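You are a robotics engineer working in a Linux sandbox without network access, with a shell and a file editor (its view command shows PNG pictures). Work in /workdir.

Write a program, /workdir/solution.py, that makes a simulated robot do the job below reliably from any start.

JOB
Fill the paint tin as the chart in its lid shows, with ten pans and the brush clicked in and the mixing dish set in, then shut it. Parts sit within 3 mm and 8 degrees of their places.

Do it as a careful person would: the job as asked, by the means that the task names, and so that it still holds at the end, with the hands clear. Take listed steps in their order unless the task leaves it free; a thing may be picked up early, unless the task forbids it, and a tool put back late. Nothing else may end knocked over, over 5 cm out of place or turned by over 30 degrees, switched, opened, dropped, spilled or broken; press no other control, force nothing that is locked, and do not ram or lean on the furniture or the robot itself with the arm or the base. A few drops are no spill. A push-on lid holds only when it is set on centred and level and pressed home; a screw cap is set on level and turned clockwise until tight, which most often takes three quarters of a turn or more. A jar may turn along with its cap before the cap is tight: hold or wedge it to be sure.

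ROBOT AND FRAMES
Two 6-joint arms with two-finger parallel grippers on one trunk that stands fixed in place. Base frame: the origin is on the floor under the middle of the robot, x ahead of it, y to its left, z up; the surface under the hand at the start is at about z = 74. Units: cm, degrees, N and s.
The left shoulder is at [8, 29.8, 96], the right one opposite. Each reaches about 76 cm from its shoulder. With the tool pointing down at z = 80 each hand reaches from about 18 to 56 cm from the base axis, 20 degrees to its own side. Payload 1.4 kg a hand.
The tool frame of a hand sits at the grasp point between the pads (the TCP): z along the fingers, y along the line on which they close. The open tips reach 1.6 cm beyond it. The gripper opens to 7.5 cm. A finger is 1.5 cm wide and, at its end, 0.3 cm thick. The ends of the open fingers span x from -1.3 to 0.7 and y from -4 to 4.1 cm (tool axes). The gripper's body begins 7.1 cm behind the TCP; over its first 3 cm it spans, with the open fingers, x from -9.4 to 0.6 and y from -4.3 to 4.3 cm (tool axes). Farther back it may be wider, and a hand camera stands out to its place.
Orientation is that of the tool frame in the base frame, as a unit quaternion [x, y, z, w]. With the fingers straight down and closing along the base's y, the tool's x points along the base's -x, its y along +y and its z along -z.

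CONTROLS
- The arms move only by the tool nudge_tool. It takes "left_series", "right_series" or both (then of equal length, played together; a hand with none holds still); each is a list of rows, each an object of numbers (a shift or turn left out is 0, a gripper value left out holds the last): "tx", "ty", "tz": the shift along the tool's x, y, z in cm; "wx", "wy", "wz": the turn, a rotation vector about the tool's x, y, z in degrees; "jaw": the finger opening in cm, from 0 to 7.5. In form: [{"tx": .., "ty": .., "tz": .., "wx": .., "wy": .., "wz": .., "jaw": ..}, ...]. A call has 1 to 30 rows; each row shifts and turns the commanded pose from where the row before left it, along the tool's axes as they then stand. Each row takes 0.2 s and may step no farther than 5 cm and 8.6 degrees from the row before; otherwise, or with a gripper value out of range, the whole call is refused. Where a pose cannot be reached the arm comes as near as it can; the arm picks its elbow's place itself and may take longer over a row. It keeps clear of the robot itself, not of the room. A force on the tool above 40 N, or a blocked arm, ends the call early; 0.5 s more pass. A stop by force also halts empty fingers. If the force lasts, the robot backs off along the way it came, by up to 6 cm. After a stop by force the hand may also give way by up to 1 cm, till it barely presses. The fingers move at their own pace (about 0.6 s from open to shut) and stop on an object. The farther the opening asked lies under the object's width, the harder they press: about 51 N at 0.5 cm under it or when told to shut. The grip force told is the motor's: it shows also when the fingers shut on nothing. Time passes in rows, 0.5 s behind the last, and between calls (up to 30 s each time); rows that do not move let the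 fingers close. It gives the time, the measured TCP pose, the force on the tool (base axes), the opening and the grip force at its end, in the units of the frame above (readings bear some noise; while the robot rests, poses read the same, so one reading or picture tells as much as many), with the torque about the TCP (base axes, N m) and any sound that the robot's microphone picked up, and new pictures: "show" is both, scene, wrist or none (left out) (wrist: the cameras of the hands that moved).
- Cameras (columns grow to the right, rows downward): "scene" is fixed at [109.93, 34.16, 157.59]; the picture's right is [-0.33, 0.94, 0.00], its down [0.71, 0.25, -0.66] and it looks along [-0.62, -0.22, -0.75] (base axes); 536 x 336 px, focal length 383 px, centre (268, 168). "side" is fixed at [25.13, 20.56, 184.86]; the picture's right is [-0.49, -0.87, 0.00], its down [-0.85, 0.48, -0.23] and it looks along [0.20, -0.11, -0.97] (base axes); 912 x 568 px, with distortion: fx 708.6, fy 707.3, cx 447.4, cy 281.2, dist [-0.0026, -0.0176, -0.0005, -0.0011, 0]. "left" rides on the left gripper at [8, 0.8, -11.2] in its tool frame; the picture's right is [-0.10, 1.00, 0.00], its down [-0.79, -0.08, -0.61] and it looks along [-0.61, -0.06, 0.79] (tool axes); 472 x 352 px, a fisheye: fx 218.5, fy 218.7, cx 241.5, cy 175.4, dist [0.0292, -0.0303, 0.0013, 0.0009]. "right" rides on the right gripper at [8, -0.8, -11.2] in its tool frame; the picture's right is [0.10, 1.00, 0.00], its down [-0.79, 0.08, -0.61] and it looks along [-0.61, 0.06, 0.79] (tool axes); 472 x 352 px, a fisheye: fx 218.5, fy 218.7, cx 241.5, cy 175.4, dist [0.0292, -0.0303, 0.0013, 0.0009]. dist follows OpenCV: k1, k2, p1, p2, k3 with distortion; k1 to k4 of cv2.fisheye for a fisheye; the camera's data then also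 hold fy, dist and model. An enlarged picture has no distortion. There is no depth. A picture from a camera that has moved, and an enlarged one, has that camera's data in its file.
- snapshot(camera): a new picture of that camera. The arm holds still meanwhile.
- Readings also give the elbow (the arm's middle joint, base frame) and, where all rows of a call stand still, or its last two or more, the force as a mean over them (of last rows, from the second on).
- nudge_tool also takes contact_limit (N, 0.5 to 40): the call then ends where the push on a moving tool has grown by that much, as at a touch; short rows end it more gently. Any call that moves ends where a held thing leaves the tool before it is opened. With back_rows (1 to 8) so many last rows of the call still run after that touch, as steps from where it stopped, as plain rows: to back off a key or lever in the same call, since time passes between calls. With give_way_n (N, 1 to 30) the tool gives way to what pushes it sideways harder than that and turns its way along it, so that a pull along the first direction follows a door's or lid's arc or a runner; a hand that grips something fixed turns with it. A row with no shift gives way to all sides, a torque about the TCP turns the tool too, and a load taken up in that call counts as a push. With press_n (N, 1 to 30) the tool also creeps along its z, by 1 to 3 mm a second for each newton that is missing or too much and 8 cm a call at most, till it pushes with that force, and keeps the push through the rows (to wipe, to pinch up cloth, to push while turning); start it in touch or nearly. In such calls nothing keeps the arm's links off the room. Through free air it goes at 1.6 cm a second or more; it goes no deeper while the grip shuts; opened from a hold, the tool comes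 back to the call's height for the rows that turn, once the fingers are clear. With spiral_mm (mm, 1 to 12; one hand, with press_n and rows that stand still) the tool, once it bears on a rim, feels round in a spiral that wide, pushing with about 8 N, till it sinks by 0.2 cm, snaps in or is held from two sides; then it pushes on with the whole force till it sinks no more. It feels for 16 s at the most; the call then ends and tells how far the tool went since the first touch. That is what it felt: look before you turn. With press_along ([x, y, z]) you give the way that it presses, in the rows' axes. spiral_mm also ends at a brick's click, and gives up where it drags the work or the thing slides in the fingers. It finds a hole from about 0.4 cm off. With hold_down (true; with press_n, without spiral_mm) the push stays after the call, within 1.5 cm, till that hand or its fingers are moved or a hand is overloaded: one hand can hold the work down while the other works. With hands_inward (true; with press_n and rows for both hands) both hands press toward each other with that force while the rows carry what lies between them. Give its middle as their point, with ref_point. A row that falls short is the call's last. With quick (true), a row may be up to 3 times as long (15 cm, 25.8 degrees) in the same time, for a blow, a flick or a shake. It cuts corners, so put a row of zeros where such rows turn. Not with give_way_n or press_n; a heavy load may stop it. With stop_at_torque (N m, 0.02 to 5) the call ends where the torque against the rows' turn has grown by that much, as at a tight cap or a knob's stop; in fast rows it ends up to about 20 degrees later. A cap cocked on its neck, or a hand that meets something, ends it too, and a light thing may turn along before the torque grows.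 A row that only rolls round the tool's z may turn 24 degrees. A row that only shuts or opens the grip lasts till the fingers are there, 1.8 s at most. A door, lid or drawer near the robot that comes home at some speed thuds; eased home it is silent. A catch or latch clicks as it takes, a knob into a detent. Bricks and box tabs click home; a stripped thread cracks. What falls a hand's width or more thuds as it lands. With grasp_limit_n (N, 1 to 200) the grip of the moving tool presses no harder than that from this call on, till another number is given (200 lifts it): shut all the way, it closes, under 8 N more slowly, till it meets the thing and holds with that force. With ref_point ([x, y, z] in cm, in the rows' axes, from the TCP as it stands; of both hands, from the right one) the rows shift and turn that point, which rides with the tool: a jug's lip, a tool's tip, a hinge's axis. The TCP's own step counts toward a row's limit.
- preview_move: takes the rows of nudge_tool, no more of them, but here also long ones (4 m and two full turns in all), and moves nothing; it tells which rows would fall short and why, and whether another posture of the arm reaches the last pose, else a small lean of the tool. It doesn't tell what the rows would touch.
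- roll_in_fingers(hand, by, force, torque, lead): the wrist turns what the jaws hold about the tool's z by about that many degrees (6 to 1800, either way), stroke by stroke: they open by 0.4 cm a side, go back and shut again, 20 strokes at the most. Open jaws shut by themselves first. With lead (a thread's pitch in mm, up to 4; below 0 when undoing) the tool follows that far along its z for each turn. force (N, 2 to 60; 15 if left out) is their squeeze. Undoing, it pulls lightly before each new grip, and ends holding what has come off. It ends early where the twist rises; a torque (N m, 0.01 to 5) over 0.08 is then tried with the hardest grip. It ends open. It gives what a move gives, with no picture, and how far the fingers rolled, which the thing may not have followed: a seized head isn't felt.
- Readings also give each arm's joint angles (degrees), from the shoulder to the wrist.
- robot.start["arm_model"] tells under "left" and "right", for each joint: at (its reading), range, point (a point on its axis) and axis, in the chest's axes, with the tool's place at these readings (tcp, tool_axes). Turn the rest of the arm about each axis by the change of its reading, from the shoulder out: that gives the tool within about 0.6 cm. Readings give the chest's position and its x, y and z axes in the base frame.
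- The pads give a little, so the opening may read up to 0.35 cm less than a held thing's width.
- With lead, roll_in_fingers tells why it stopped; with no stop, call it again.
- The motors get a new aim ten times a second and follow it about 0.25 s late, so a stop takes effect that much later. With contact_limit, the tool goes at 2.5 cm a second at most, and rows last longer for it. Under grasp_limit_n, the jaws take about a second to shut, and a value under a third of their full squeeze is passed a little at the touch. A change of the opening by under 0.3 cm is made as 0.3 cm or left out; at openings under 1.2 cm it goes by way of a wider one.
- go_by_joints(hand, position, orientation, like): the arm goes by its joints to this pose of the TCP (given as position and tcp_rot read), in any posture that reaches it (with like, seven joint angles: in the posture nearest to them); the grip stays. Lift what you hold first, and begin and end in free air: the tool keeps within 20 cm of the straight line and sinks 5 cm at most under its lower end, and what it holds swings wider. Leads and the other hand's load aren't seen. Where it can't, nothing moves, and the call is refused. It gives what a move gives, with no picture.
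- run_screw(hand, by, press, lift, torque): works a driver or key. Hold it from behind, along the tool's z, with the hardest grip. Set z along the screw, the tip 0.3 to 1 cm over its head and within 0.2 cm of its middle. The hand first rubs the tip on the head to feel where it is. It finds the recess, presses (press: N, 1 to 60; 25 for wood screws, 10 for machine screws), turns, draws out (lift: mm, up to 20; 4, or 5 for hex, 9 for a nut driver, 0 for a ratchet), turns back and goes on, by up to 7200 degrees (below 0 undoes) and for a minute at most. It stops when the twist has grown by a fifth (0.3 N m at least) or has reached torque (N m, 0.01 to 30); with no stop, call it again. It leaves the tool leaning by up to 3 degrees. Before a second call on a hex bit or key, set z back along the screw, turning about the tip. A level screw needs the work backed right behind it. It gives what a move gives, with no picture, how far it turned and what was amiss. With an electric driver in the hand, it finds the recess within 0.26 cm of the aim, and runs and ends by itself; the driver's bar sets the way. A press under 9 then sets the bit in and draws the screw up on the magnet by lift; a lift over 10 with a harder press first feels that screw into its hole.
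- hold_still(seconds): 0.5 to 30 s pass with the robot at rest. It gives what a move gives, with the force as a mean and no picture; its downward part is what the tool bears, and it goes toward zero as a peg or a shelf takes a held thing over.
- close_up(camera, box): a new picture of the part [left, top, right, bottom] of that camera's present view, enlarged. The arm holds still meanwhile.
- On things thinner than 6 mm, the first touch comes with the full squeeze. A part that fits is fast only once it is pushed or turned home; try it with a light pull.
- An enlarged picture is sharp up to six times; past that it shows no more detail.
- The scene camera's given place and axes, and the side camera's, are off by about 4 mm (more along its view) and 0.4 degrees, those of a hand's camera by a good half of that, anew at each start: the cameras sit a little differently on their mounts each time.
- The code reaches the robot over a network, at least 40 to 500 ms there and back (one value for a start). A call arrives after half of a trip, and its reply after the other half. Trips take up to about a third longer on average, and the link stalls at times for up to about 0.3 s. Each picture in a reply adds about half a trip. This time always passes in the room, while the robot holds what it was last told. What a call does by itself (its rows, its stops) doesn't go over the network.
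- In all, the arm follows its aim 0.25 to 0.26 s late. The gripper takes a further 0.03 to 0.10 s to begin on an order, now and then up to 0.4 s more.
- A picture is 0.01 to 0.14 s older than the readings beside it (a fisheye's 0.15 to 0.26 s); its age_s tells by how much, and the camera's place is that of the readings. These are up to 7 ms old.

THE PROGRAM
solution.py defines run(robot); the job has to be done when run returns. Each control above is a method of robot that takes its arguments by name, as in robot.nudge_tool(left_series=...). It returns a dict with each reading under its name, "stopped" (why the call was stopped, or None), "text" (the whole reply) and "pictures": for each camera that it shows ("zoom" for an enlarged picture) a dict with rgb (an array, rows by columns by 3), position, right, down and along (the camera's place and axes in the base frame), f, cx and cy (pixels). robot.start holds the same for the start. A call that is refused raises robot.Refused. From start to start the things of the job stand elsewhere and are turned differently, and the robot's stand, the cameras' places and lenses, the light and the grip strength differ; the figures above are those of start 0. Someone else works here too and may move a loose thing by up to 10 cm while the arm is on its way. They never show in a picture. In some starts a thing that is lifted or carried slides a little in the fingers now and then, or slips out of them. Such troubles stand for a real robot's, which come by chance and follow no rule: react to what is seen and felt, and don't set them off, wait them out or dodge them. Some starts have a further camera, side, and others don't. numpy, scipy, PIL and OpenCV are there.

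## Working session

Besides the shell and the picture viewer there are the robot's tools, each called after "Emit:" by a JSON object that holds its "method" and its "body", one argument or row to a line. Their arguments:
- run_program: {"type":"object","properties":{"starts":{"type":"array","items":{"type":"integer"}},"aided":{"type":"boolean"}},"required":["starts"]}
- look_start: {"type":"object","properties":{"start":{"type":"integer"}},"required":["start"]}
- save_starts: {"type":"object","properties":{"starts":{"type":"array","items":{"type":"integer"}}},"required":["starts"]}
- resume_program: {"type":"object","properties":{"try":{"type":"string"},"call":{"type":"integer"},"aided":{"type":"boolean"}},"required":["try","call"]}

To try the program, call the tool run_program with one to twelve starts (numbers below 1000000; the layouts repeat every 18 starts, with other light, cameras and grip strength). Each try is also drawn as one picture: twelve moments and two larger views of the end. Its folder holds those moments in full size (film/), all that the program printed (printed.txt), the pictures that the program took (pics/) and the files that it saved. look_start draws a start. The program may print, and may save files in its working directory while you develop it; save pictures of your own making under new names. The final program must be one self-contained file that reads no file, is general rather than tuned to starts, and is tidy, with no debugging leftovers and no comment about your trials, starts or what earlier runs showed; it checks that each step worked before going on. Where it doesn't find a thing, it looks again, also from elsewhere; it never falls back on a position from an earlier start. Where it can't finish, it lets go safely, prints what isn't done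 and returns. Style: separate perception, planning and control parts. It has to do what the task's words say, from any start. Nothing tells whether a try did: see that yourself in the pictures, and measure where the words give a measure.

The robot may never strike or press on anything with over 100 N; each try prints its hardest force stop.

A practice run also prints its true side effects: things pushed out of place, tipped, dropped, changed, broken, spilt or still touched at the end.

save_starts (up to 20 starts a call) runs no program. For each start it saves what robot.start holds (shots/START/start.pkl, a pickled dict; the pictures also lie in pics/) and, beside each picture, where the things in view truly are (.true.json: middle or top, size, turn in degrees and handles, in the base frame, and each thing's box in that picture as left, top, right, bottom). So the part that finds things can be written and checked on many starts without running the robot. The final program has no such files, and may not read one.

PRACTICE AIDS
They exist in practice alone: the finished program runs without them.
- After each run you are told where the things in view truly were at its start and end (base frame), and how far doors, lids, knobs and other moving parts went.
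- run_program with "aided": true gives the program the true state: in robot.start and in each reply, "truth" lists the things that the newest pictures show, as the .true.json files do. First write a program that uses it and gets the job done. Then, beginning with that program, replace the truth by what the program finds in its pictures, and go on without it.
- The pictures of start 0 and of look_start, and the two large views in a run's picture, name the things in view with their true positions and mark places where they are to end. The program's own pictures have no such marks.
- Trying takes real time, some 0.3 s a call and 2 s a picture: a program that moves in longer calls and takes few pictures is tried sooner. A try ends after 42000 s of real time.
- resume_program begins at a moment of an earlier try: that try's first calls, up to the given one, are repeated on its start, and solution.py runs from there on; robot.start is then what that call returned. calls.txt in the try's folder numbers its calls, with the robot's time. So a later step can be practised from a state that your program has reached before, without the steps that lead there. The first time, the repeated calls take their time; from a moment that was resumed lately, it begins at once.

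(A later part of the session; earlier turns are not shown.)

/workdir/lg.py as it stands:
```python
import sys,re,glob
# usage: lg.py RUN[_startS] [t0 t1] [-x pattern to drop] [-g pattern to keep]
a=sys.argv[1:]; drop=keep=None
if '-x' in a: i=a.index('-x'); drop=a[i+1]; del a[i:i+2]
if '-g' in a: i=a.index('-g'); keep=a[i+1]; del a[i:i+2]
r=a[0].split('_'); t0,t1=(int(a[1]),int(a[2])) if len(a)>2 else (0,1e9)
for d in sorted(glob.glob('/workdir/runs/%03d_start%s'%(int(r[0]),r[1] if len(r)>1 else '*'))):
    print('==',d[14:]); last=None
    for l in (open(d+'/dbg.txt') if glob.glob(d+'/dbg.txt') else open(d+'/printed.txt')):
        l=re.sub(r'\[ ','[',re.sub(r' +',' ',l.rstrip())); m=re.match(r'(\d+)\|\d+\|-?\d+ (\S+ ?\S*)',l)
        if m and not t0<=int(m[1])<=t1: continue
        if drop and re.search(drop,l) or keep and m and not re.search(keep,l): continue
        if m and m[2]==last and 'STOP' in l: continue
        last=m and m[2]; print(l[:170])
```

```bash
cd /workdir; python3 sm.py 055; tail -2 t83.log; grep -h "STOP.*force" runs/055_start{79,80}/dbg.txt | cut -c1-200
```

```text
055_start63 | yel@102 .s ora@156 .s red@212 .ss pin@260 .s pur@331 .s blu@484 .D.ss tea@551 .s gre@626 .s bro@744 .D.s? bla@813 .s dis@860 .s bru@967 ..sss open@975 [drag@978] lid=99.80 standing@1040 down@1058 down@1078p | The tin is filled and shut.
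055_start64 | yel@128 .s ora@224 .sp red@351 .D.s pin@451 ...ss pur@540 .s blu@654 .sp tea@730 .s gre@823 .sp bro@874 .s bla@946 .s dis@1011 .s bru@1099 .s open@1113 [drag@1117] lid=100.70 standing@1190 down@1210 down@1229p | The tin is filled and shut.
055_start65 | yel@209 .D..sp ora@300 .D.s red@370 .s pin@431 .s pur@525 ..s blu@575 .s tea@654 .sRp gre@714 .s bro@814 .D.s bla@917 .D.s dis@972 .s bru@1091 .ss open@1106 [drag@1109] lid=87.20 standing@1163R down@1181 down@1197p | The tin is filled and shut.
055_start67 | ora@139 .D.s red@210 .s yel@269 .s pin@402 .D.s pur@449 .s tea@553 ...D.s gre@636 ..s blu@755 .D.s bro@900 .D.s bla@971 .s dis@1062 .D.s bru@1133 .s open@1144 [drag@1147] open@1183 [drag@1185] lid=81.40 standing@1252RRR down@1271 down@1291p | The tin is filled and shut.
055_start72 | yel@109 .sp ora@231 .D.sp red@278 .s pin@328 .s pur@398 .s blu@439 .s tea@498 .s gre@617 ..s bro@726 .D.s bla@775 .s dis@880 .D.s bru@959 .s open@967 lid=99.40 standing@1010 down@1029 down@1051p | The tin is filled and shut.
055_start73 | [348 MISSING (black) ([0.67 0.74 0.  ] 68.97)] yel@447 .sp ora@539 .sp red@659 .D.s pin@723 .s pur@796 .s blu@865 .s?! blu@1023 ..D.sp tea@1091 .s gre@1143 .s bro@1195 .s bla@1347 .s dis@1404 .s bru@1477 .s [1483 CHECK (yellow)] open@1497 [drag@1502 None] [drag@1508 None] [1530 FORCE] lid=0.00 open@1542F [drag@1545 None] [drag@1549 None] [1570 FORCE] lid=0.00 open@1582F [drag@1585 None] [drag@1589 None] lid=94.60 standing@1628R standing@1653R standing@1678R standing@1704R down@1725 down@1748p | The tin is filled and shut.
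055_start74 | yel@177 .sp ora@298 .sp red@356 .s pin@411 .s pur@475 .s blu@599 .spBp tea@702 .sp gre@820 .D.s bro@877 .s bla@940 .s dis@991 .s bru@1064 .s open@1079 lid=95.10 standing@1120R down@1140 down@1164p | The tin is filled and shut.
055_start76 | pur@159 .ss pin@242 .s red@355 .sp ora@494 .D.spB yel@539 .s bla@583 .s bro@712 .D.ss gre@752 .s tea@909 .D.sp blu@1012 .spBpB! blu@1068 .s dis@1218 ..D.s bru@1406 .sspBpBpB! bru@1683 .sssssssD.sp open@1690 lid=82.90 standing@1724R down@1741 down@1760p | The tin is filled and shut.
055_start77 | pur@127 .sp pin@173 .s red@313 ...D.s ora@395 .s yel@457 .s bla@521 .sp bro@766 .sssssssD.s gre@828 .s tea@931 .D.s blu@977 .s dis@1015 .s bru@1079 .s open@1089 [drag@1092] lid=95.00 standing@1145 down@1164 down@1184p | The tin is filled and shut.
055_start78 | yel@135 .sp ora@245 .D.s red@296 .s pin@358 .s pur@414 .s blu@471 .s tea@534 .s gre@629 .s bro@695 .s bla@776 .s dis@832 .s bru@903 .s open@917 lid=98.90 standing@956R down@976 down@1000p | The tin is filled and shut.
055_start79 | [57 MISSING (black) ([1.   0.02 0.  ] 70.94)] yel@114 .s ora@158 .s [166 FORCE] red@250 .F.D.s pin@307 .s pur@404 ..D.s blu@452 .s tea@499 .s gre@547 .s bro@600 .s bla@713 .ss dis@752 .s bru@804 .s open@812 [drag@815] lid=89.30 standing@877 down@896 down@917p | The tin is filled and shut.
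055_start80 | ora@198 .D.s red@297 .ssp yel@417 .ssp pin@534 .ss pur@623 .sp tea@708 .sp gre@805 .D.s blu@934 .D.s bro@1154 .D.D.ssp bla@1218 .s dis@1326 ..D.s [1443 FORCE] [1444 FORCE] [1448 FORCE] bru@1560 ..FF.Fss?! bru@1706 ..ss open@1714 [drag@1717] [drag@1758] lid=89.30 standing@1820 [1836 FORCE] down@1840F down@1871p | The tin is filled and shut.
runs/054_start57 3007
runs/054_start62 3166
166|132|53 STOP nudge_tool stopped in row 4 (left hand): the force on the tool passed its limit a () [ -4.  71.   0.  41.  40.  67. -38.] (-4.60 -0.90 0.40)
1443|949|271 STOP nudge_tool stopped in row 5 (left hand): the force on the tool passed its limit a () [ -5.  70.   0.  31.  51. 107.  88.] (-4.30 -0.40 -2.00)
1444|950|271 STOP nudge_tool stopped in row 3 (left hand): the force on the tool passed its limit a () [ -5.  71.   0.  29.  56. 107.  88.] (-0.10 0.20 -2.30)
1448|953|271 STOP go_by_joints stopped (left hand): the force on the tool passed its limit at 40 N (t () [ -3.  75.   0.  30.  54. 113.  88.] (8.60 0.20 -1.50)
1836|1246|382 STOP nudge_tool stopped in row 2 (left hand): the force on the tool passed its limit a (left hand out of reach, approached as far as the arm can: row 1 (row 1: the arm can't take that po
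```

```bash
cd /workdir; python3 lg.py 55_73 1495 1730 | cut -c1-250; echo; python3 lg.py 55_79 150 190 | cut -c1-220
```

```text
== 055_start73
1497|995|482 see shut None
1497|996|483 see tin (1.00 374 [0.23 -0.55 0.3 -0.63 -0.13 -0.34] [0.3])
1497|996|483 LID open False
1502|999|484 see tin (0.99 344 [0.13 0.12 -0.08 0.11 -0.22 0.36] [0.33])
1502|1001|486 spot [16.05 38.85 75.2 ] 4.67 ((blank 0.94))
1502|1002|487 spot [14.85 49.35 75.2 ] 3.93 ()
1502|1002|487 drag None
1508|1005|488 see tin (1.00 371 [-0.05 -0.01 -0.03 -0.02 0.07 0.09] [0.36])
1508|1007|490 spot [16.02 38.63 75.2 ] 4.74 ((blank 0.91))
1508|1008|491 spot [14.22 50.33 75.2 ] 4.50 ()
1508|1008|491 drag None
1508|1008|491 swing 24.19 0 [8.75 11.81 2.29] 0 90.00
1516|1011|492 see tin (0.99 257 [-0.43 0.17 -0.59 0.77 -0.31 0.8 ] [0.32])
1519|1013|493 see tin (0.98 224 [-0.22 -0.12 0.04 0.17 0.05 -0.1 ] [0.3])
1519|1013|493 pinch [0.31 0.43 1.22]
1523|1015|494 see tin (0.89 197 [-0.01 -0.01 0.05 -0.22 -0.02 0.1 ] [0.3])
1523|1015|494 pinch [0.02 0.03 0.04]
1525|1016|494 pinched 0.20
1525|1017|495 see tin (0.88 168 [-0.07 -0.12 -0.02 0.13 0.08 0.04] [0.3])
1530|1018|495 STOP nudge_tool stopped in row 16 (left hand): the held thing left the tool; the comma () [1. 36. 0. 105. 59. 107. -33.] (0.30 -0.50 -0.70)
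1530|1018|495 firm [1.49 0.01 1.16 -0.26 -20.46 -0.14] 0.00 [0.3 -0.5 -0.7] (0.00 ((33.90 24.70 75.40) 51.00 0))
1537|1021|495 left lid (0.00 ((33.90 24.70 75.40) 51.00 0))
1542|1024|496 see tin (1.00 351 [0.17 -1.61 0.66 -1.02 0.05 -3.65] [0.31])
1542|1024|496 LID open False
1545|1027|497 see tin (1.00 343 [0.13 0.13 -0.04 0.16 0.05 0.39] [0.26])
1545|1029|499 spot [16.28 38.4 75.2 ] 6.39 ()
1545|1029|499 drag None
1549|1032|500 see tin (1.00 375 [-0.04 0.02 -0.01 -0.14 0.15 0.05] [0.35])
1549|1034|502 spot [16.25 38.52 75.2 ] 6.40 ()
1549|1034|502 drag None
1549|1034|502 swing 24.79 0 [8.75 11.81 2.29] 0 90.00
1556|1037|503 see tin (0.99 257 [-0.45 0.12 -0.58 0.72 -0.35 0.88] [0.32])
1560|1039|504 see tin (0.97 221 [-0.22 -0.15 0.05 0.19 0.04 -0.07] [0.3])
1560|1039|504 pinch [0.1 0.23 1.06]
1563|1041|505 see tin (0.88 163 [-0.08 -0.05 0.03 -0.09 0.05 0.05] [0.3])
1563|1041|505 pinch [0.15 0.08 0.08]
1565|1042|505 pinched 0.19
1565|1043|506 see tin (0.87 171 [-0.01 0.02 -0.02 0.03 0.04 -0.22] [0.3])
1570|1044|506 STOP nudge_tool stopped in row 17 (left hand): the held thing left the tool; the comma () [4. 40. 0. 99. 63. 107. -32.] (1.50 -0.40 -0.40)
1570|1044|506 firm [1.3 0.03 0.93 -0.11 -18.59 -0.16] 0.00 [1.5 -0.4 -0.4] (0.00 ((34.70 23.20 75.40) 48.00 0))
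1577|1047|506 left lid (0.00 ((34.70 23.20 75.40) 48.00 0))
1582|1050|507 see tin (1.00 355 [0.01 -1.7 0.64 -0.89 0.15 -3.49] [0.35])
1582|1050|507 LID open False
1585|1053|508 see tin (1.00 344 [0.1 0.09 -0.07 0.09 -0.07 0.47] [0.27])
1585|1055|510 spot [16.59 39.87 75.2 ] 7.49 ((blank 1.00))
1585|1055|510 drag None
1589|1058|511 see tin (1.00 375 [-0.01 0. 0.03 -0.13 0.06 -0.12] [0.37])
1589|1060|513 spot [16.58 38.78 75.2 ] 7.70 ()
1589|1060|513 drag None
1589|1060|513 swing 26.47 0 [8.75 11.81 2.29] 20 100.00
1596|1063|514 see tin (0.99 257 [-0.4 0.15 -0.61 0.7 -0.4 0.93] [0.33])
1599|1065|515 see tin (0.98 193 [-0.2 -0.13 0.05 0.08 0.13 0.06] [0.3])
1599|1065|515 pinch [0.41 0.1 1.37]
1603|1067|516 see tin (0.87 166 [-0.1 -0.04 0.01 0.04 0.04 -0.11] [0.3])
1603|1067|516 pinch [0.14 0.08 0.08]
1605|1068|516 pinched 0.20
1605|1069|517 see tin (0.88 169 [0.01 -0.01 0.02 -0.07 -0.02 -0.11] [0.3])
1609|1070|517 firm [0.16 0.46 -0.44 -1.09 -0.39 1.78] 0.19 [-3. 1.9 2.3] (76.90 ((34.80 23.20 75.50) 48.00 1))
1614|1072|517 swung [0.24 0.42 -0.38 -1.07 -0.16 -0. ] 0.26 [-4.2 3.1 2.6] (94.60 ((34.80 23.20 75.50) 48.00 0))
1621|1075|517 RISE 2.92
1622|1076|517 STOP nudge_tool None (left hand out of reach, approached as far as the arm can: row 1 (row 1: joint 4 at its end (1 is at the should) [11. 49. 0. 61. 88. 11
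1623|1077|517 left lid (94.60 ((34.80 23.20 75.40) 48.00 0))
1628|1080|518 see tin None
1628|1080|518 LID standing False
1635|1083|518 STOP nudge_tool None (left hand out of reach, approached as far as the arm can: row 9 (row 9: the arm would meet the robot's body; s) [5. -11. 0. 138. 53. 9
1635|1083|518 pushed [-0.5 -1.3 1.6] (94.60 ((34.80 23.20 75.40) 48.00 0))
1642|1087|519 see shut None
1642|1088|520 see tin None
1647|1091|521 see shut None
1647|1092|522 see tin None
1653|1095|523 see shut None
1653|1096|524 see tin None
1653|1096|524 LID standing False
1661|1099|524 STOP nudge_tool None (left hand out of reach, approached as far as the arm can: row 9 (row 9: the arm would meet the robot's body; s) [5. -11. 0. 139. 52. 9
1661|1099|524 pushed [-0.5 -1.3 1.3] (94.60 ((34.80 23.20 75.40) 48.00 0))
1667|1103|525 see shut None
1667|1104|526 see tin None
1673|1107|527 see shut None
1673|1108|528 see tin None
1678|1111|529 see shut None
1678|1112|530 see tin None
1678|1112|530 LID standing False
1686|1115|530 STOP nudge_tool None (left hand out of reach, approached as far as the arm can: row 9 (row 9: the arm would meet the robot's body; s) [5. -11. 0. 138. 53. 9
1686|1115|530 pushed [0. -2.1 2.2] (94.60 ((34.80 23.20 75.40) 48.00 0))
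1693|1119|531 see shut None
1693|1120|532 see tin None
1698|1123|533 see shut None
1698|1124|534 see tin None
1704|1127|535 see shut None
1704|1128|536 see tin None
1704|1128|536 LID standing False
1718|1132|536 pushed [-3.4 2.3 0.2] (177.40 ((34.80 23.20 75.40) 48.00 0))
1725|1136|537 see shut (1.00 128 [0.97 -0.27 0.4 -2.69 0.33 -1.03])
1725|1136|537 LID down False
1729|1139|538 see shut (1.00 128 [-0.17 -0.29 0.09 -0.08 -0.39 -0.01])

== 055_start79
150|121|50 press 16 [-3.1 1. 10.3] False
153|122|50 heard: snap
153|122|50 press 21 [-1.1 1.7 13.7] True
154|123|50 heard: pop
158|127|51 see tin (0.99 291 [-0.07 0.28 0.21 0.03 0.04 -0.12] [0.31])
158|128|52 seated orange (1.00 [0.22 0.02 0.11 0.21 -0.19 -1.16])
158|128|52 DONE orange True True
158|128|52 PART red 0 red [67.23 31.18 73.61]
164|131|53 hover red ((red 0.88)) [-1.66 1.02 1.14 -0.7 -2.67 179.31]
164|131|53 plan 9.71 38 8 3.00 False
166|132|53 STOP nudge_tool stopped in row 4 (left hand): the force on the tool passed its limit a () [-4. 71. 0. 41. 40. 67. -38.] (-4.60 -0.90 0.40)
166|133|54 take None
169|135|54 PART red 1 red [67.93 29.35 74.73]
175|138|55 hover red ((red 0.90)) [0.13 0.44 0.28 1.31 3.81 -179.67]
175|138|55 plan 10.23 43 -8 1.90 False
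178|140|56 take (0.92 12.63 [-0.8 -0.37 -1.28 0.94 -0.15 -0.23])
180|142|57 take (0.79 0.70 [-0.01 -0.1 -0.09 -0.32 -0.24 0.5 ])
182|143|57 gripped 1.77 57.20
190|149|58 clutter 0.09 [56.83 37.44 75.2 ]
```

```bash
cd /workdir; cat src/j_lid.py src/h_kin.py
```

```text
# =============================================================================
# Planning: how to swing the lid over, and how to press with the fingertips
# =============================================================================

SIDE_WALL, FAR_WALL = 8.75, 17.55
SWING_COST = 9.0


class Swing:
    """A way to stand the lid up by a wall. Over the last degrees the wall may pivot in the fingers."""

    def __init__(self, hold, tilt, pivot, end):
        self.pivot = pivot
        self.angles = np.linspace(0, end, 21)
        tilts = tilt + np.maximum(self.angles - (end - pivot), 0.0)
        self.firm = int(np.sum(tilts == tilt))
        self.pinches = hold @ np.array([grasp_tool(t, 0, 0.3, 0.0) for t in tilts])
        self.poses = np.array([lid_frame(angle) for angle in self.angles]) @ self.pinches
        self.cost = (tilt / 35) ** 2 + (pivot / 10) ** 2 + 2.0 * (pivot > 0) + (1 + pivot / 10) * ((100 - end) / 6) ** 2


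@functools.cache
def all_swings():
    swings = []
    for end in (90, 100):
        for x, y in itertools.product((-SIDE_WALL, SIDE_WALL), (11.0, 13.5)):
            swings += [Swing(shift(x, y, LID_FLOOR) @ spin(z=-90), tilt, pivot, end)
                       for tilt in (5, 15, 25, 35, 45) for pivot in range(0, 81 - tilt, 10)]
            swings += [Swing(shift(x, y, LID_FLOOR) @ spin(z=90), tilt, 0, end) for tilt in range(-35, 6, 10)]
        swings += [Swing(shift(x, FAR_WALL, LID_FLOOR) @ spin(z=yaw), tilt, 0, end)
                   for x in (-4.5, 0.0, 4.5) for yaw in (0, 180) for tilt in range(-25, 46, 10)]
    return [swing for swing in swings if carried(swing.poses, HAND_POINTS)[..., 2].min() > 2.0]


def plan_swing(kins, scene):
    """The cost of the best way to stand the lid up, the arm's index and the swing."""
    swings = all_swings()
    tools = scene.tin @ np.array([swing.poses for swing in swings])
    costs = np.array([kin.strain(tools).max(-1) + pose_cost(kin, tools[:, 0])
                      + (np.abs(np.diff(kin.solve(tools), axis=1)).max((1, 2)) / 12) ** 4 for kin in kins])
    costs += (beyond_fence(scene.fence, tools).max(-1) / 2.0) ** 2
    costs += [swing.cost + 6.0 * scene.misses["pivot"] * (swing.pivot > 0) for swing in swings]
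    corners = carried(scene.tin @ lid_frame(15.0), np.array([[x, FAR_WALL, 0.0] for x in (-SIDE_WALL, 0.0, SIDE_WALL)]))
    costs += 3.0 * max(2.5 - kins[0].off_plate(corners).min(), 0.0) ** 2
    for failed in scene.failures:
        near = np.linalg.norm(tools[:, 0, :3, 3] - failed[:3, 3], axis=1) < 2.0
        costs += near * np.maximum(4.0 - 6.0 * unlikeness(failed, tools[:, 0]), 0.0)
    index, best = np.unravel_index(np.argmin(costs), costs.shape)
    return costs[index, best], index, swings[best]


def push_path(x):
    """Where the fingertips go, in the tin's frame, to push the standing lid over from behind."""
    arc = [apply(lid_frame(angle), [x, 15.0, -0.35]) for angle in range(90, 173, 9)]
    return np.array([[x, y, z] for y, z in ((10.0, 16.5), (14.0, 15.0), (14.0, 10.4), (11.0, 10.4))] + arc)


def plan_poke(kins, scene, paths):
    """The arm's index and the tool's poses that best lead the shut fingertips along one of the paths.

    A path lists points in the tin's frame; so are the poses given.
    """
    yaws, tilts = np.array(list(itertools.product(range(0, 360, 15), range(-24, 43, 6)))).T
    holds = np.array([spin(z=yaw) @ grasp_tool(tilt, 0, 0.0, 0.0) for yaw, tilt in zip(yaws, tilts)])
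    poses = np.array([[shift(*point) for point in path] for path in paths])[:, None] @ holds[:, None]
    tools = scene.tin @ poses
    costs = np.array([(kin.strain(tools) + (kin.solve(tools)[..., 5] / 70) ** 2).mean(-1) for kin in kins])
    costs += (beyond_fence(scene.fence, tools).max(-1) / 2.0) ** 2 + (tilts / 14) ** 2
    index, path, hold = np.unravel_index(np.argmin(costs), costs.shape)
    return index, poses[path, hold]


def footprint(tin):
    """Points all over the open tin."""
    return apply(tin @ shift(y=TIN_HALF[1]), face_points(TIN_HALF[0], 2 * TIN_HALF[1], 0.0))


def crowding(scene, tin):
    """A cost for what lies in the way of the tin, if it is drawn to this pose."""
    points = np.concatenate([footprint(m) for m in line_between(scene.tin, tin, 1.5)])
    things = [(part.position, 2.2 + part.half[1]) for part in scene.loose if part.name != "blank"]
    things += [] if scene.rest is None else [(scene.rest, 6.5)]
    cost = sum(max(room - np.linalg.norm((points - place)[:, :2], axis=1).min(), 0.0) for place, room in things)
    before, after = (scene.fence[1] - footprint(m) @ scene.fence[0] for m in (scene.tin, tin))
    cost += max(after.max() - max(before.max(), 42.0), 0.0) + max(min(before.min(), 2.0) - after.min(), 0.0)
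    return 12.0 * cost


def plan_drag(kins, scene, judge):
    """How to draw the tin to where judge(scene) gives a lower cost; None if there is no such way.

    Gives the arm's index, the tool's pose on a wall in the tin's frame, and the tin's new pose.
    """
    holds = [shift(x, y, z) @ spin(z=yaw) for x in (-4.5, 4.5) for yaw in (0, 180)
             for y, z in ((-5.75, 0.55), (FAR_WALL, LID_FLOOR))]
    holds += [shift(x, 12.0, LID_FLOOR) @ spin(z=yaw) for x in (-SIDE_WALL, SIDE_WALL) for yaw in (-90, 90)]
    pinches = np.array([hold @ grasp_tool(tilt, 0, 0.3, 0.0) for hold in holds for tilt in TILTS])
    effort = np.tile(np.square(TILTS) / 600.0, len(holds)) + 2.0 * (pinches[:, 1, 3] > 5.9)
    middle = pose(position=apply(scene.tin, [0, 5.9, 0]))
    best, plan = judge(scene), None
    for x, y, yaw in itertools.product((0, -4.5, 4.5, -9, 9), (0, -4.5, 4.5, -9, 9), (0, -28, 28, -56, 56)):
        goal = shift(x, y) @ middle @ spin(z=yaw) @ inverse(middle) @ scene.tin
        tools = np.array([scene.tin] + line_between(scene.tin, goal, 5.0, 20.0))[:, None] @ pinches
        costs = np.array([pose_cost(kin, tools, scene.fence).max(0) for kin in kins]) + effort
        cost = costs.min() + crowding(scene, goal) + (x * x + y * y) / 10.0 + yaw * yaw / 300.0
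        if cost < best:
            cost += judge(scene.with_tin(goal))
            index, pinch = np.unravel_index(np.argmin(costs), costs.shape)
            if cost < best and (x or y or yaw):
                best, plan = cost, (index, pinches[pinch], goal)
    return plan
# =============================================================================
# Planning: the arm's kinematics
# =============================================================================

MOVING_JOINTS = [0, 1, 3, 4, 5, 6]
SQUARE_POSTURE = np.array([0.0, 0.0, 90.0, 90.0, 90.0, 0.0])
DOWN = np.diag([-1.0, 1.0, -1.0])
LEAST_BEND, EASY_BEND = 19.0, 34.0

# The plate that carries the arms: its upper front corner from the left shoulder, its depth and thickness.
PLATE_CORNER, PLATE_DEPTH, PLATE_THICKNESS = np.array([10.0, 13.4, -10.0]), 24.0, 6.0

# Balls (x, y, z, radius) in the tool's frame round the fingers, the gripper, the camera and its line of sight.
HAND_BALLS = np.array([[x, y, z, radius] for x, z, radius in ((-1.2, -2.0, 1.2), (-1.4, -8.6, 2.5), (-7.4, -8.6, 2.5))
                       for y in (-2.3, 2.3)] + [[-4.4, 0.0, -14.0, 3.5], [9.5, 0.0, -13.5, 2.5]]
                      + [[0.72 * back, 0.0, -back, 0.0] for back in (4.0, 7.0, 9.5)])


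def hand_turn(yaw, tilt=0.0):
    """The tool pointing down, turned about the vertical, its tips swung away from its camera."""
    return turn([0, 0, yaw]) @ turn([0, -tilt, 0]) @ DOWN


class Kinematics:
    """One arm's forward and inverse kinematics, from the model that the robot gives.

    The joints are: swivel, shoulder, elbow, wrist pitch, wrist yaw and roll.
    """

    def __init__(self, start, hand):
        model = start["arm_model"][hand]
        chest = pose(np.array(start["chest axes"]).T, start["chest position"])
        self.home = np.array(model["at"])[MOVING_JOINTS]
        self.low, self.high = np.array(model["range"])[MOVING_JOINTS].T
        self.points = apply(chest, np.array(model["point"])[MOVING_JOINTS])
        self.axes = unit(np.array(model["axis"])[MOVING_JOINTS] @ chest[:3, :3].T)
        u, _, vt = np.linalg.svd(np.array(model["tool_axes"]).T)
        self.tool = chest @ pose(u @ vt, model["tcp"])

        tool, points, axes = self.chain(SQUARE_POSTURE)
        self.shoulder = np.r_[points[0, :2], points[1, 2]]
        self.facing = heading(points[3] - points[0])
        ahead = turn([0, 0, self.facing])[:, 0]
        wrist = np.r_[points[5, :2], points[4, 2]]
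        self.wrist = apply(inverse(tool), wrist)
        self.offset = (points[1] - points[0]) @ ahead
        self.links = [length(b - a) for a, b in zip(points[1:4], [*points[2:4], wrist])]
        self.plate = np.abs(self.shoulder) + PLATE_CORNER
        self.straight = 90.0 - angle_between(points[3] - points[2], UP)
        self.signs = np.sign([axes[0, 2], axes[4] @ ahead, axes[5] @ tool[:3, 2]])

    def chain(self, joints):
        """The tool's pose, and a point on and the direction of each joint's axis."""
        rotation, offset = np.eye(3), np.zeros(3)
        points, axes = np.empty((6, 3)), np.empty((6, 3))
        for i in range(6):
            points[i], axes[i] = rotation @ self.points[i] + offset, rotation @ self.axes[i]
            rotation = rotation @ turn(self.axes[i] * (joints[i] - self.home[i]))
            offset = points[i] - rotation @ self.points[i]
        return pose(rotation, offset) @ self.tool, points, axes

    def forward(self, joints):
        return self.chain(joints)[0]

    def jacobian(self, joints, point=None):
        """The shift of the TCP, or of a given point, per degree of each joint."""
        tool, points, axes = self.chain(joints)
        return np.radians(np.cross(axes, (tool[:3, 3] if point is None else point) - points)).T

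    def solve(self, tools):
        """The joints, elbow up, for one pose or many; too far a pose gives a straight arm."""
        tools = np.asarray(tools)
        wrist = tools[..., :3, :3] @ self.wrist + tools[..., :3, 3] - self.shoulder
        swivel = np.arctan2(wrist[..., 1], wrist[..., 0])

        def in_plane(v):
            c, s = np.cos(swivel), np.sin(swivel)
            return v[..., 0] * c + v[..., 1] * s, v[..., 1] * c - v[..., 0] * s, v[..., 2]

        out, side, up = in_plane(tools[..., :3, 2])
        pitch, yaw = np.arctan2(out, up) % (2 * np.pi), np.arcsin(np.clip(side, -1, 1))
        out, side, up = in_plane(tools[..., :3, 1])
        roll = np.arctan2(up * np.sin(pitch) - out * np.cos(pitch),
                          side * np.cos(yaw) - (out * np.sin(pitch) + up * np.cos(pitch)) * np.sin(yaw))
        upper, fore, hand = self.links
        out = np.hypot(wrist[..., 0], wrist[..., 1]) - self.offset - hand * np.sin(pitch)
        up = wrist[..., 2] - hand * np.cos(pitch)
        bend = np.arccos(np.clip((out ** 2 + up ** 2 - upper ** 2 - fore ** 2) / (2 * upper * fore), -1, 1))
        lift = np.arctan2(out, up) - np.arctan2(fore * np.sin(bend), upper + fore * np.cos(bend))
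        swivel, lift, bend, pitch, yaw, roll = np.degrees([swivel, lift, bend, pitch, yaw, roll])
        elbow = bend + self.straight
        return np.stack([self.signs[0] * (swivel - self.facing), lift, elbow, pitch - lift - elbow,
                         90.0 + self.signs[1] * yaw, self.signs[2] * roll], -1)

    def reaches(self, tool):
        joints = self.solve(tool)
        return np.minimum(joints - self.low, self.high - joints).min() > 1.0 and joints[2] > LEAST_BEND - 3.0

    def drawn_in(self, tool, elbow):
        """A pose, drawn toward the shoulder as far as it takes to bend the elbow so much."""
        inward = unit((self.shoulder - tool[:3, 3]) * [1, 1, 0])
        options = np.array([pose(position=inward * way) @ tool for way in np.arange(0.0, 10.0, 0.25)])
        return options[np.argmax(self.solve(options)[:, 2] >= elbow)]

    def off_plate(self, points):
        """How far points are from the plate that carries the arms, and from the space under it."""
        return np.linalg.norm(np.maximum(np.abs(points) - self.plate, 0.0), axis=-1)

    def clearance(self, tools):
        """How far the hand keeps from the plate."""
        return (self.off_plate(carried(tools, HAND_BALLS[:, :3])) - HAND_BALLS[:, 3]).min(-1)

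    def strain(self, tools):
        """A cost for poses near the arm's limits or near the plate; infinite for those beyond them."""
        joints, clearance = self.solve(tools), self.clearance(tools)
        margin = np.minimum(joints - self.low, self.high - joints).min(-1)
        elbow = joints[..., 2]
        cost = (np.maximum(10.0 - margin, 0.0) / 4 + (np.maximum(42.0 - elbow, 0.0) / 12) ** 2
                + 1.6 * np.maximum(3.0 - clearance, 0.0) ** 2)
        return np.where((margin > 3.0) & (elbow > LEAST_BEND) & (clearance > 0.3), cost, np.inf)
```

```bash
cd /workdir; cat t67.py; cat truth.py; cat src/i_grasp.py | sed -n 1,110p
```

```text
from dev import *
import time
st=pickle.load(open('shots/3/start.pkl','rb'))
K=[Kinematics(st,h) for h in('left','right')]
for s in range(18):
    sc=true_scene(truth(s)); t0=time.time()
    sc.loose=[p for p in sc.loose if p.name in('white','grey')]
    c,i,w=plan_swing(K,sc); out=f'{s:2d} cost {c:.1f} arm {i} pivot {w.pivot} end {w.angles[-1]}'
    if c>SWING_COST:
        p=plan_drag(K,sc,lambda sc:plan_swing(K,sc)[0])
        if p is None: out+=' NO DRAG'
        else:
            c,i,w=plan_swing(K,sc.with_tin(p[2])); out+=f' drag {np.round(step_between(sc.tin,p[2]),1)} -> cost {c:.1f} arm {i} pivot {w.pivot} end {w.angles[-1]}'
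    print(out,round(time.time()-t0))
import json,glob
def truth(i):
    d={}
    for f in sorted(glob.glob(f'shots/{i}/pics/*.true.json')):
        for t in json.load(open(f))['things']:
            d[t['name']]=t
    return d
# =============================================================================
# Planning: how to take a part, and where to put it down on the way
# =============================================================================

HOVER = 5.0
TILTS = (-26, -18, -10, -3, 4, 11, 18, 25, 32, 38)
FAR_TILTS = (43, 48, 52)
DRAG_COST, DETOUR_COST = 6.0, 7.0
LEAFLET_SLOPE = 0.27

# Outer points of the gripper's body, its camera and the wrist, in the tool's frame.
HAND_POINTS = np.array([[x, y, -7.1] for x in (-9.4, 0.6) for y in (-4.3, 4.3)]
                       + [[10.4, y, -12.0] for y in (-2.5, 2.5)]
                       + [[12.5, 0.0, -16.6], [-9.0, -4.0, -17.0], [-9.0, 4.0, -17.0]])


def unlikeness(tool, tools):
    """About the angle, in radians, by which each of many poses is turned from a given one."""
    return np.sqrt(np.maximum(3.0 - np.sum(tool[:3, :3] * tools[..., :3, :3], axis=(-1, -2)), 0.0))


def beyond_fence(fence, tools):
    """How far the hand reaches into the space where the leaflet may stand."""
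    if fence is None:
        return np.zeros(np.shape(tools)[:-2])
    points = carried(tools, HAND_POINTS)
    return np.maximum((points @ fence[0] - fence[1] - LEAFLET_SLOPE * (points[..., 2] - TABLE_Z)).max(-1), 0.0)


def finger_points(opening, ups=(0.0, 0.5, 1.0, 1.6)):
    return np.array([[x, side * (opening / 2 + y), TIP_Z - up] for up in ups for side in (-1, 1)
                     for x in (-0.6 - 0.75 * up, 0.6) for y in (0.0, 0.28 + 0.18 * up)])


def grasp_tool(tilt, lean, opening, depth):
    """The tool round the origin, closing along y, with its lowest corner a depth below."""
    level = pose(hand_turn(0, tilt)) @ shift(0.1 - np.clip(tilt / 70, -0.5, 0.55), 0, -TIP_Z)
    lowest = apply(spin(x=lean) @ level, finger_points(opening, (0.0,)))[:, 2].min()
    return spin(x=lean) @ shift(z=-(depth + lowest) / np.cos(np.radians(lean))) @ level


class Grasp:
    """A way to take a part. tool is in the part's frame; lying has z up and y across the fingers."""

    def __init__(self, lying, width, depth, tilt, lean=0.0, twist=0.0, fits_seat=False):
        self.lying, self.width, self.tilt, self.lean, self.fits_seat = lying, width, tilt, lean, fits_seat
        twisted = np.radians(abs(twist))
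        self.opening = width / np.cos(twisted) + 1.3 * np.tan(twisted) + (1.7 if width > 1.5 else 0.9)
        self.tool = lying @ spin(z=twist) @ grasp_tool(tilt, lean, self.opening, depth)
        self.cost = ((tilt - 6) / 24) ** 2 + (lean / 9) ** 2 + (twist / 20) ** 2

    def miss(self, part, tool):
        """How far a tool is from this grasp, as a share of what may be allowed."""
        error = (tool[:3, 3] - (part.pose @ self.tool)[:3, 3]) @ (part.pose @ self.lying)[:3, :3]
        return float(np.max(np.abs(error) / [0.25, 0.45 if self.width > 1.5 else 0.2, 0.12]))


def grasps_of(part):
    """All the ways to take a part as it lies."""
    if part.name == "brush":
        return [Grasp(shift(y=-0.9) @ spin(z=yaw) @ shift(y=lean / 200), 0.9, 0.36, tilt, lean, fits_seat=True)
                for yaw in (-90, 90) for tilt in TILTS[1:-2] for lean in range(-32, 33, 4)]
    axis = int(np.argmax(np.abs(part.pose[2, :3])))
    up = np.eye(3)[axis] * np.sign(part.pose[2, axis])
    grasps = []
    for across, sign in itertools.product({0, 1, 2} - {axis}, (-1, 1)):
        closing, width = np.eye(3)[across] * sign, 2 * part.half[across]
        if width > 6.0:
            continue
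        lying = pose(np.column_stack([np.cross(closing, up), closing, up]))
        if up[2] > 0 and across == (part.name != "dish"):
            grasps += [Grasp(lying, width, part.half[2] - 0.46, tilt, fits_seat=True) for tilt in TILTS]
        grasps += [Grasp(lying, width, 0.25 if axis == 2 else 0.0, tilt, lean, twist) for tilt in TILTS + FAR_TILTS
                   for lean in (-8, 0, 8) for twist in (-40, -20, 0, 20, 40)]
    return grasps


def pose_cost(kin, tools, fence=None):
    """The cost of bringing the tool down to each of these poses."""
    return ((kin.strain(tools) + kin.strain(shift(z=HOVER) @ tools)) / 2
            + (beyond_fence(fence, tools) / 2.0) ** 2)


def take_costs(kin, scene, part, grasps):
    tools = part.pose @ np.array([grasp.tool for grasp in grasps])
    fingers = carried(tools, np.array([finger_points(grasp.opening) for grasp in grasps]))
    ground = part.corners[:, 2].min()
    costs = pose_cost(kin, tools, scene.fence) + [grasp.cost for grasp in grasps]
    costs += (np.maximum(ground + 0.05 - fingers[..., 2].min(-1), 0.0) / 0.07) ** 2
    costs += (np.maximum(ground + 2.5 - carried(tools, HAND_POINTS)[..., 2].min(-1), 0.0) / 0.5) ** 2
    for box in scene.obstacles(part):
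        costs += (np.maximum(0.5 - box.distance(fingers).min(-1), 0.0) / 0.13) ** 2
    for failed in scene.failures:
        if part.apart(failed[:3, 3]) < 3.5:
            costs += np.maximum(2.5 - 4.0 * unlikeness(failed, tools), 0.0)
    return costs


def roll_of(tool):
    """How far a tool, given in the brush's frame, leans round the brush."""
    return np.degrees(np.arctan2(-tool[0, 2], -tool[2, 2]))


def in_fingers(part, tool):
    """The part in the tool's frame, once the fingers have closed on it."""
    held = inverse(tool) @ part.pose
    held[1, 3] = 0.0
    return part.at(held @ spin(y=roll_of(inverse(held))) if part.name == "brush" else held)
```

```bash
cd /workdir; cat src/m_arm.py src/n_hand.py; sed -n 110,220p src/i_grasp.py
```

```text
# =============================================================================
# Control: one arm
# =============================================================================

ROW_SHIFT, ROW_TURN, CALL_ROWS = 4.5, 8.0, 30

# Per joint: how far friction keeps it from its aim (degrees) and its stiffness (N cm a degree).
PLAY = np.array([0.4, 1.15, 0.65, 0.8, 0.8, 0.6])
STIFFNESS = np.array([140.0, 140.0, 140.0, 17.5, 17.5, 17.5])
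SHOULDER = np.eye(6)[1]


def line_between(a, b, shift_step, turn_step=ROW_TURN):
    """Poses from a (left out) to b, on a straight line."""
    run, swing = b[:3, 3] - a[:3, 3], turn_vector(a[:3, :3].T @ b[:3, :3])
    count = max(1, int(np.ceil(max(length(run) / shift_step, length(swing) / turn_step))))
    return [pose(a[:3, :3] @ turn(swing * t), a[:3, 3] + run * t)
            for t in np.arange(1, count + 1) / count]


class Arm:
    """Moves one arm through absolute poses and keeps its newest readings.

    clicked tells whether a click was heard during its moves since that flag was last cleared;
    rested, whether it had time to come to rest before its newest readings.
    """

    def __init__(self, robot, side):
        self.robot, self.side = robot, side
        self.kin = Kinematics(robot.start, side)
        self.clicked, self.rested = False, True
        self._note(robot.start)
        self.command = self.tool.copy()
        self.lag, self.landings = np.zeros(6), 0

    def _note(self, reply):
        side = self.side
        self.reply = reply
        self.tool = pose(Rotation.from_quat(reply[side + "_tcp_rot"]).as_matrix(), reply[side + "_position"])
        self.jaw, self.squeeze = reply[side + "_grip_width"], reply[side + "_gripper_force"]
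        self.clicked |= any(line.startswith("heard") and ("snap" in line or "click" in line)
                            for line in reply.get("text", "").splitlines())

    @property
    def joints(self):
        return self.kin.solve(self.tool)

    def play(self, poses, jaw=None, **options):
        """Command the poses, a row each. False if the robot stopped early."""
        rows, last, self.rested = [], self.command, False
        for target in poses:
            for m in line_between(last, target, ROW_SHIFT):
                row = dict(zip(("tx", "ty", "tz", "wx", "wy", "wz"), map(float, step_between(last, m))))
                rows.append(row if jaw is None else {**row, "jaw": float(jaw)})
                last = m
        for first in range(0, len(rows), CALL_ROWS):
            series = {self.side + "_series": rows[first:first + CALL_ROWS]}
            self._note(self.robot.nudge_tool(**series, **options))
            if self.reply["stopped"] or "out of reach" in self.reply["text"]:
                self.command = self.tool.copy()
                return False
        self.command = last
        return True

    def play_joints(self, path, **options):
        path = np.clip(path, self.kin.low + 0.5, self.kin.high - 0.5)
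        return self.play([self.kin.forward(joints) for joints in path], **options)

    def glide(self, target, step=3.5, **options):
        return self.play(line_between(self.command, target, step) + [target], **options)

    def grip(self, jaw, **options):
        return self.play([self.command], jaw=jaw, **options)

    def route(self, target, fence):
        """Poses through free air to a target: by the joints, at evenly changing height, round fence and plate."""
        ends = np.array([self.command, target])
        start, end = self.kin.solve(ends)
        count = int(np.ceil(max(length(ends[1, :3, 3] - ends[0, :3, 3]) / 3.2, np.abs(end - start).max() / 6.5, 1)))
        path = []
        for t in np.arange(1, count) / count:
            tool = self.kin.forward(start + t * (end - start))
            tool[2, 3] = ends[:, 2, 3] @ [1 - t, t]
            if fence is not None:
                excess = beyond_fence(fence, tool) - beyond_fence(fence, ends).max()
                tool[:3, 3] -= fence[0] * np.clip(excess, 0.0, 10.0 * np.sin(np.pi * t))
            tool = self.kin.drawn_in(tool, min(EASY_BEND, start[2] + t * (end - start)[2]))
            outward = unit((tool[:3, 3] - self.kin.shoulder) * [1, 1, 0])
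            wanted = min(3.5, self.kin.clearance(ends).min() + 8.0 * np.sin(np.pi * t))
            options = np.array([pose(position=outward * away) @ tool for away in np.arange(0.0, 15.0, 0.5)])
            path.append(options[np.argmax(self.kin.clearance(options) >= wanted)])
        return path + [target] * 2

    def travel(self, target, fence=None, **options):
        """Go through free air to a pose; after a stop, go on from a little higher and nearer."""
        for _ in range(3):
            arrived = self.play(self.route(target, fence), **options)
            if arrived or not self.reply["stopped"]:
                break
            inward = unit((self.kin.shoulder - self.tool[:3, 3]) * [1, 1, 0])
            self.glide(pose(position=2.0 * (UP + inward)) @ self.tool, step=1.0)
        self.resync()
        return arrived

    def resync(self):
        """Name the commanded pose outright, so that the rows' rounding does not add up."""
        try:
            self._note(self.robot.go_by_joints(
                hand=self.side, position=self.command[:3, 3].tolist(),
                orientation=Rotation.from_matrix(self.command[:3, :3]).as_quat().tolist(),
                like=np.insert(self.kin.solve(self.command), 2, 0.0).tolist()))
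            stopped = self.reply["stopped"]
        except self.robot.Refused:
            stopped = True
        if stopped:
            self.command = self.tool.copy()
        self.landings, self.rested = min(self.landings, 1), True

    def land(self, target, rise, **options):
        """Come down onto a pose so that each joint arrives from one side, its friction made up for."""
        if not self.kin.reaches(target):
            return False
        goal = self.kin.solve(target)
        jacobian = self.kin.jacobian(goal)
        way = np.array([1.0, -1.0, -1.0, 1.0, -np.sign(jacobian[:, 0] @ jacobian[:, 4]) or 1.0, 1.0])
        lead = way * (2 * PLAY + [0.5, 1, 1, 1.5, 1.2, 1.5])
        lead[1] = rise / jacobian[2, 1] - 2 * PLAY[1]
        end = goal - way * PLAY + self.lag
        haste = np.array([3, 1, 3, 1.5, 3, 3])
        path = [end + lead * [0, 1, 0, 0, 0, 0]] * 2 + [end + lead] * 3
        path += [end + lead * np.clip(1 - t * haste, 0, 1) for t in (1 / 3, 2 / 3, 1, 1)]
        arrived = self.play_joints(path, **options)
        miss = self.joints - goal
        if arrived and np.abs(miss).max() < 2.5:
            self.landings += 1
            self.lag = np.clip(self.lag - miss / min(self.landings, 5), -2.0, 2.0)
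        return arrived

    def swung(self, joints, drop):
        """The joints after the shoulder alone has lowered the tool by so much."""
        joints = np.array(joints)
        joints[1] += drop / -self.kin.jacobian(joints)[2, 1]
        return joints

    def aim(self, target, height, **options):
        """Hover at a height from which the shoulder alone would lower the tool to a pose."""
        return self.land(self.kin.forward(self.swung(self.kin.solve(target), -height)), 1.2, **options)

    def sunk_to(self, target):
        """Where the tool would be if the shoulder alone lowered it to the height of a pose."""
        joints = self.joints
        for _ in range(2):
            joints = self.swung(joints, (self.kin.forward(joints) - target)[2, 3])
        return self.kin.forward(joints)

    def sink(self, drop, pace=0.5):
        """Lower the tool, or raise it, by the shoulder alone, while friction holds the other joints."""
        end = self.swung(self.joints, drop) + self.lag + SHOULDER * PLAY * np.sign(drop)
        run = SHOULDER * (self.kin.solve(self.command) - end)
        return self.play_joints([end + run * t for t in np.linspace(1, 0, int(abs(drop) / pace) + 3)[1:]] + [end])

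    def feel_down(self, most):
        """Lower the tool until it rests on something; the farther out, the longer the steps have to be."""
        top, step = self.tool[2, 3], max(1.0, -1.5 * self.kin.jacobian(self.joints)[2, 1])
        while top - self.tool[2, 3] < most:
            height = self.tool[2, 3]
            if not self.sink(step) or height - self.tool[2, 3] < 0.35:
                return True
        return False

    def press(self, direction, point, force):
        """Push with a point that is in touch, bending each joint by its share.

        The push eases off within the call: the robot drops a command that is left far beyond the tool.
        """
        joints = self.joints
        give = np.degrees(self.kin.jacobian(joints, point).T @ direction) / STIFFNESS
        forces = [force - 3, force - 1] + [force] * 4 + [force / 2]
        return self.play_joints([joints + self.lag + SHOULDER * PLAY + give * force for force in forces])

    def relax(self):
        """Stop pushing, without moving."""
        return self.play_joints([self.joints + self.lag] * 2)

    def rise(self, height):
        """Lift the tool straight up from where it is."""
        start, goal = self.kin.forward(self.joints + self.lag), self.tool[2, 3] + height
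        path = self.kin.solve([shift(z=z) @ start for z in np.linspace(0, height, int(height / 1.3) + 2)[1:]])
        if not self.play_joints(np.vstack([path, path[-1]]) - SHOULDER * PLAY) or self.tool[2, 3] < goal - 2.0:
            dbg('RISE', goal - self.tool[2, 3])
            self.command = self.tool.copy()
            self.glide(shift(z=height) @ self.tool)
            self.resync()

    def follow(self, poses, **options):
        """Go along a smooth path, each joint aimed ahead by as much as friction holds it back."""
        path = self.kin.solve([self.tool] + list(poses))
        ahead = PLAY * np.tanh(np.gradient(path, axis=0) / 0.15)
        return self.play_joints((path + ahead + self.lag)[1:], **options)
# =============================================================================
# Control: an arm with its camera and fingers
# =============================================================================

FULL_GRIP = 200


class Hand(Arm):
    """An arm that also takes pictures, each placed where the arm's readings put its camera."""

    def __init__(self, robot, side):
        super().__init__(robot, side)
        self.lens = View(robot.start["pictures"][side])
        self.given_mount = self.mount = inverse(self.tool) @ self.lens.pose
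        self.outward = 1.0 if side == "left" else -1.0
        self.partner, self.parked = None, False

    def station(self, azimuth, radius, height, tilt):
        """A pose in the air in front of the shoulder; the azimuth counts away from the other arm."""
        azimuth *= self.outward
        place = self.kin.shoulder + radius * turn([0, 0, azimuth])[:, 0]
        return pose(hand_turn(azimuth, tilt), [*place[:2], height])

    def park(self, fence=None):
        if not self.parked:
            self.parked = self.travel(self.station(38, 24, 100, 0), fence)

    def go(self, target, fence=None, **options):
        """Travel to a pose, once the other arm is out of the way."""
        self.partner.park(fence)
        self.parked = False
        return self.travel(target, fence, **options)

    @property
    def holding(self):
        return self.jaw > 0.5 and self.squeeze > 3.0

    def let_go(self, room):
        """Stop pushing, open the fingers by so much and draw them up."""
        self.relax()
        self.grip(min(self.jaw + room, 7.5))
        self.sink(-1.2)
        self.rise(HOVER - 1.2)

    def free(self):
        """Put down what the fingers still hold, and lift them clear."""
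        if not self.parked:
            if self.holding:
                self.feel_down(30.0)
            self.let_go(1.4)
            self.grip(7.5, grasp_limit_n=FULL_GRIP)

    def _view(self, picture):
        """A picture's pose shows how far the arm has crept; at rest it is tied to the readings anew."""
        view = View(picture)
        if self.rested:
            self.given_mount = inverse(self.tool) @ view.pose
        self.tool = view.pose @ inverse(self.given_mount)
        view.pose = self.tool @ self.mount
        cover_hand(view, self.tool, self.jaw, 0.12)
        cover_box(view, self.kin.plate * [1, -1, 1] - [PLATE_DEPTH, 0, PLATE_THICKNESS], self.kin.plate)
        dbg('view', view)
        return view

    def look(self):
        return self._view(self.robot.snapshot(camera=self.side)["pictures"][self.side])

    def zoom(self, point, half):
        """An enlarged picture of what lies within half (cm) of a point."""
        lens = self.lens
        lens.pose = self.tool @ self.mount
        reach = np.clip(half * lens.focal[0] / length(point - lens.position), 8, lens.size.min() / 2 - 1)
        middle = np.clip(lens.project(point), reach, lens.size - reach)
        box = [int(round(v)) for v in (*(middle - reach), *(middle + reach))]
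        return self._view(self.robot.close_up(camera=self.side, box=box)["pictures"]["zoom"])

    def calibrate(self):
        """Find the camera's place on the hand from a picture of the fingers."""
        for azimuth, height in ((15, 96), (0, 90), (30, 92), (-15, 94)):
            self.go(self.station(azimuth, 26, height, 0), jaw=3.4)
            self.look()
            self.mount = self.given_mount
            view = self.zoom(apply(self.tool, [0, 0, 0.5]), 3.6)
            fit = fit_fingers(view, self.tool, self.jaw)
            dbg('fingers', fit.share, step_between(self.tool, fit.pose)[:3])
            if fit.share > 0.68:
                self.mount = inverse(fit.pose) @ view.pose
                return


def make_hands(robot):
    left, right = Hand(robot, "left"), Hand(robot, "right")
    left.partner, right.partner = right, left
    right.park()
    return left, right


def nearest_hand(hands, place):
    return min(hands, key=lambda hand: length(place - hand.kin.shoulder))

def seat_choices(name, seat, tool):
    """The poses in the tin that count as seated for a part held by this tool (in its frame)."""
    if name == "brush":
        return [(seat @ spin(y=lean - roll_of(tool)), (lean / 7) ** 2) for lean in (0, -7, 7, -14, 14)]
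    return [(seat, 0.0), (seat @ spin(z=180), 0.0)]


def plan_seat(kin, scene, name, tool):
    """The cost and the pose in the tin of the best way to seat a part held by this tool."""
    seats, costs = zip(*seat_choices(name, scene.seats[name], tool))
    costs = pose_cost(kin, scene.tin @ np.array(seats) @ tool) + costs
    return costs.min(), seats[int(costs.argmin())]


def seat_costs(kin, scene, name, grasps):
    """The cost of seating a part with each grasp; dearer for an arm that has missed this seat before."""
    costs = np.array([plan_seat(kin, scene, name, grasp.tool)[0] + ((grasp.tilt - 5) / 24) ** 2
                      if grasp.fits_seat and name in scene.seats else np.inf for grasp in grasps])
    return costs + np.maximum(DRAG_COST - costs, 0.0) * (1.0 - 0.4 ** scene.misses[kin, name])


def seating_grasps(name):
    return [grasp for grasp in grasps_of(Part(name, shift())) if grasp.fits_seat and not grasp.lean]


def seating_cost(kins, scene, name):
    """How hard a part's seat is to reach for the arm that reaches it best."""
    return min(seat_costs(kin, scene, name, seating_grasps(name)).min() for kin in kins)


def filling_cost(kins, scene):
    """How hard the empty seats are to reach, where the tin stands."""
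    return 4.0 * max(seating_cost(kins, scene, name) for name in scene.seats if name not in scene.seated)


def righting_tilts(grasp):
    """The tilts at which a toppled pan, taken by this grasp, falls toward upright when set down."""
    paint = grasp.lying[2, :3]
    if paint[2] < -0.5:
        return [tilt for tilt in TILTS + FAR_TILTS[:2] if abs(tilt - grasp.tilt) >= 70]
    return [tilt for tilt in TILTS if (tilt - grasp.tilt) * paint[0] >= 44]


def plan_grasp(kin, scene, part, near=None):
    """The cost of the best grasp of a part, the grasp, and whether it leads straight to the seat.

    Of grasps that are about as good, one turned like the tool pose near is chosen.
    """
    grasps = grasps_of(part)
    if not part.upright:
        grasps = [grasp for grasp in grasps if righting_tilts(grasp)] or grasps
    onward = seat_costs(kin, scene, part.name, grasps)
    costs = take_costs(kin, scene, part, grasps) + np.minimum(onward, DETOUR_COST)
    if near is not None:
        costs += unlikeness(near, part.pose @ np.array([grasp.tool for grasp in grasps]))
    best = int(np.argmin(costs))
    return costs[best], grasps[best], bool(onward[best] < DETOUR_COST)


def righting_holds(grasp):
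    """The tool's possible poses, in the frame of a pan lying flat, when it puts a toppled pan down."""
    if not righting_tilts(grasp):
        return [inverse(grasp.lying) @ grasp.tool]
    across = spin(z=90 * (grasp.width < 2.5))
    return [across @ grasp_tool(tilt, 0, grasp.width, -0.3) for tilt in righting_tilts(grasp)]


def free_places(scene):
    """Places among the parts that nothing known is near."""
    normal, far = scene.fence
    along = np.cross(UP, normal)
    middle = scene.tin[:3, 3] @ along
    places = np.array([normal * (far - back) + along * (middle + side) + LYING_Z * UP
                       for back in np.arange(6.0, 36.0, 2.5) for side in np.arange(-30.0, 30.1, 2.5)])
    clear = np.array([not scene.on_tin(place, 5.5) for place in places])
    for part in scene.loose:
        clear &= part.distance(places) > (4.0 if part.name == "blank" else 5.0)
    return places[clear]


def plan_set_downs(kin, kins, scene, name, holds):
    """Tool poses, best first, that put a part down where one of the arms can take it to its seat.

    holds lists the tool's possible poses in the frame of the part lying upright.
    """
    places = free_places(scene)
    lies = np.array([pose(turn([0, 0, yaw]), place) for place in places for yaw in range(0, 360, 15)])
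    grasps = seating_grasps(name)
    onward = np.full(len(lies), 30.0)
    for other in kins:
        for grasp, cost in zip(grasps, seat_costs(other, scene, name, grasps)):
            if cost < DETOUR_COST:
                onward = np.minimum(onward, cost + grasp.cost + pose_cost(other, lies @ grasp.tool, scene.fence))
    back = scene.fence[1] - lies[:, :3, 3] @ scene.fence[0]
    onward += ((back - 16.0) / 10.0) ** 2 + np.linalg.norm((lies - scene.tin)[:, :2, 3], axis=1) / 40.0
    costs = np.array([onward + pose_cost(kin, lies @ hold, scene.fence) for hold in holds])
    plans = []
    while len(plans) < 8 and np.isfinite(costs).any():
        hold, lie = np.unravel_index(np.argmin(costs), costs.shape)
        plans.append((lies[lie], holds[hold]))
        costs[:, np.linalg.norm((lies - lies[lie])[:, :2, 3], axis=1) < 3.0] = np.inf
    return plans


def within_reach(kin, scene, part):
    """The part; or, if it seems to lie just beyond reach, the part drawn a little nearer."""
    if part.apart(kin.shoulder) < 60.0 or np.isfinite(plan_grasp(kin, scene, part)[0]):
        return part
    return part.at(pose(position=3.0 * unit((kin.shoulder - part.position) * [1, 1, 0])) @ part.pose)
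```

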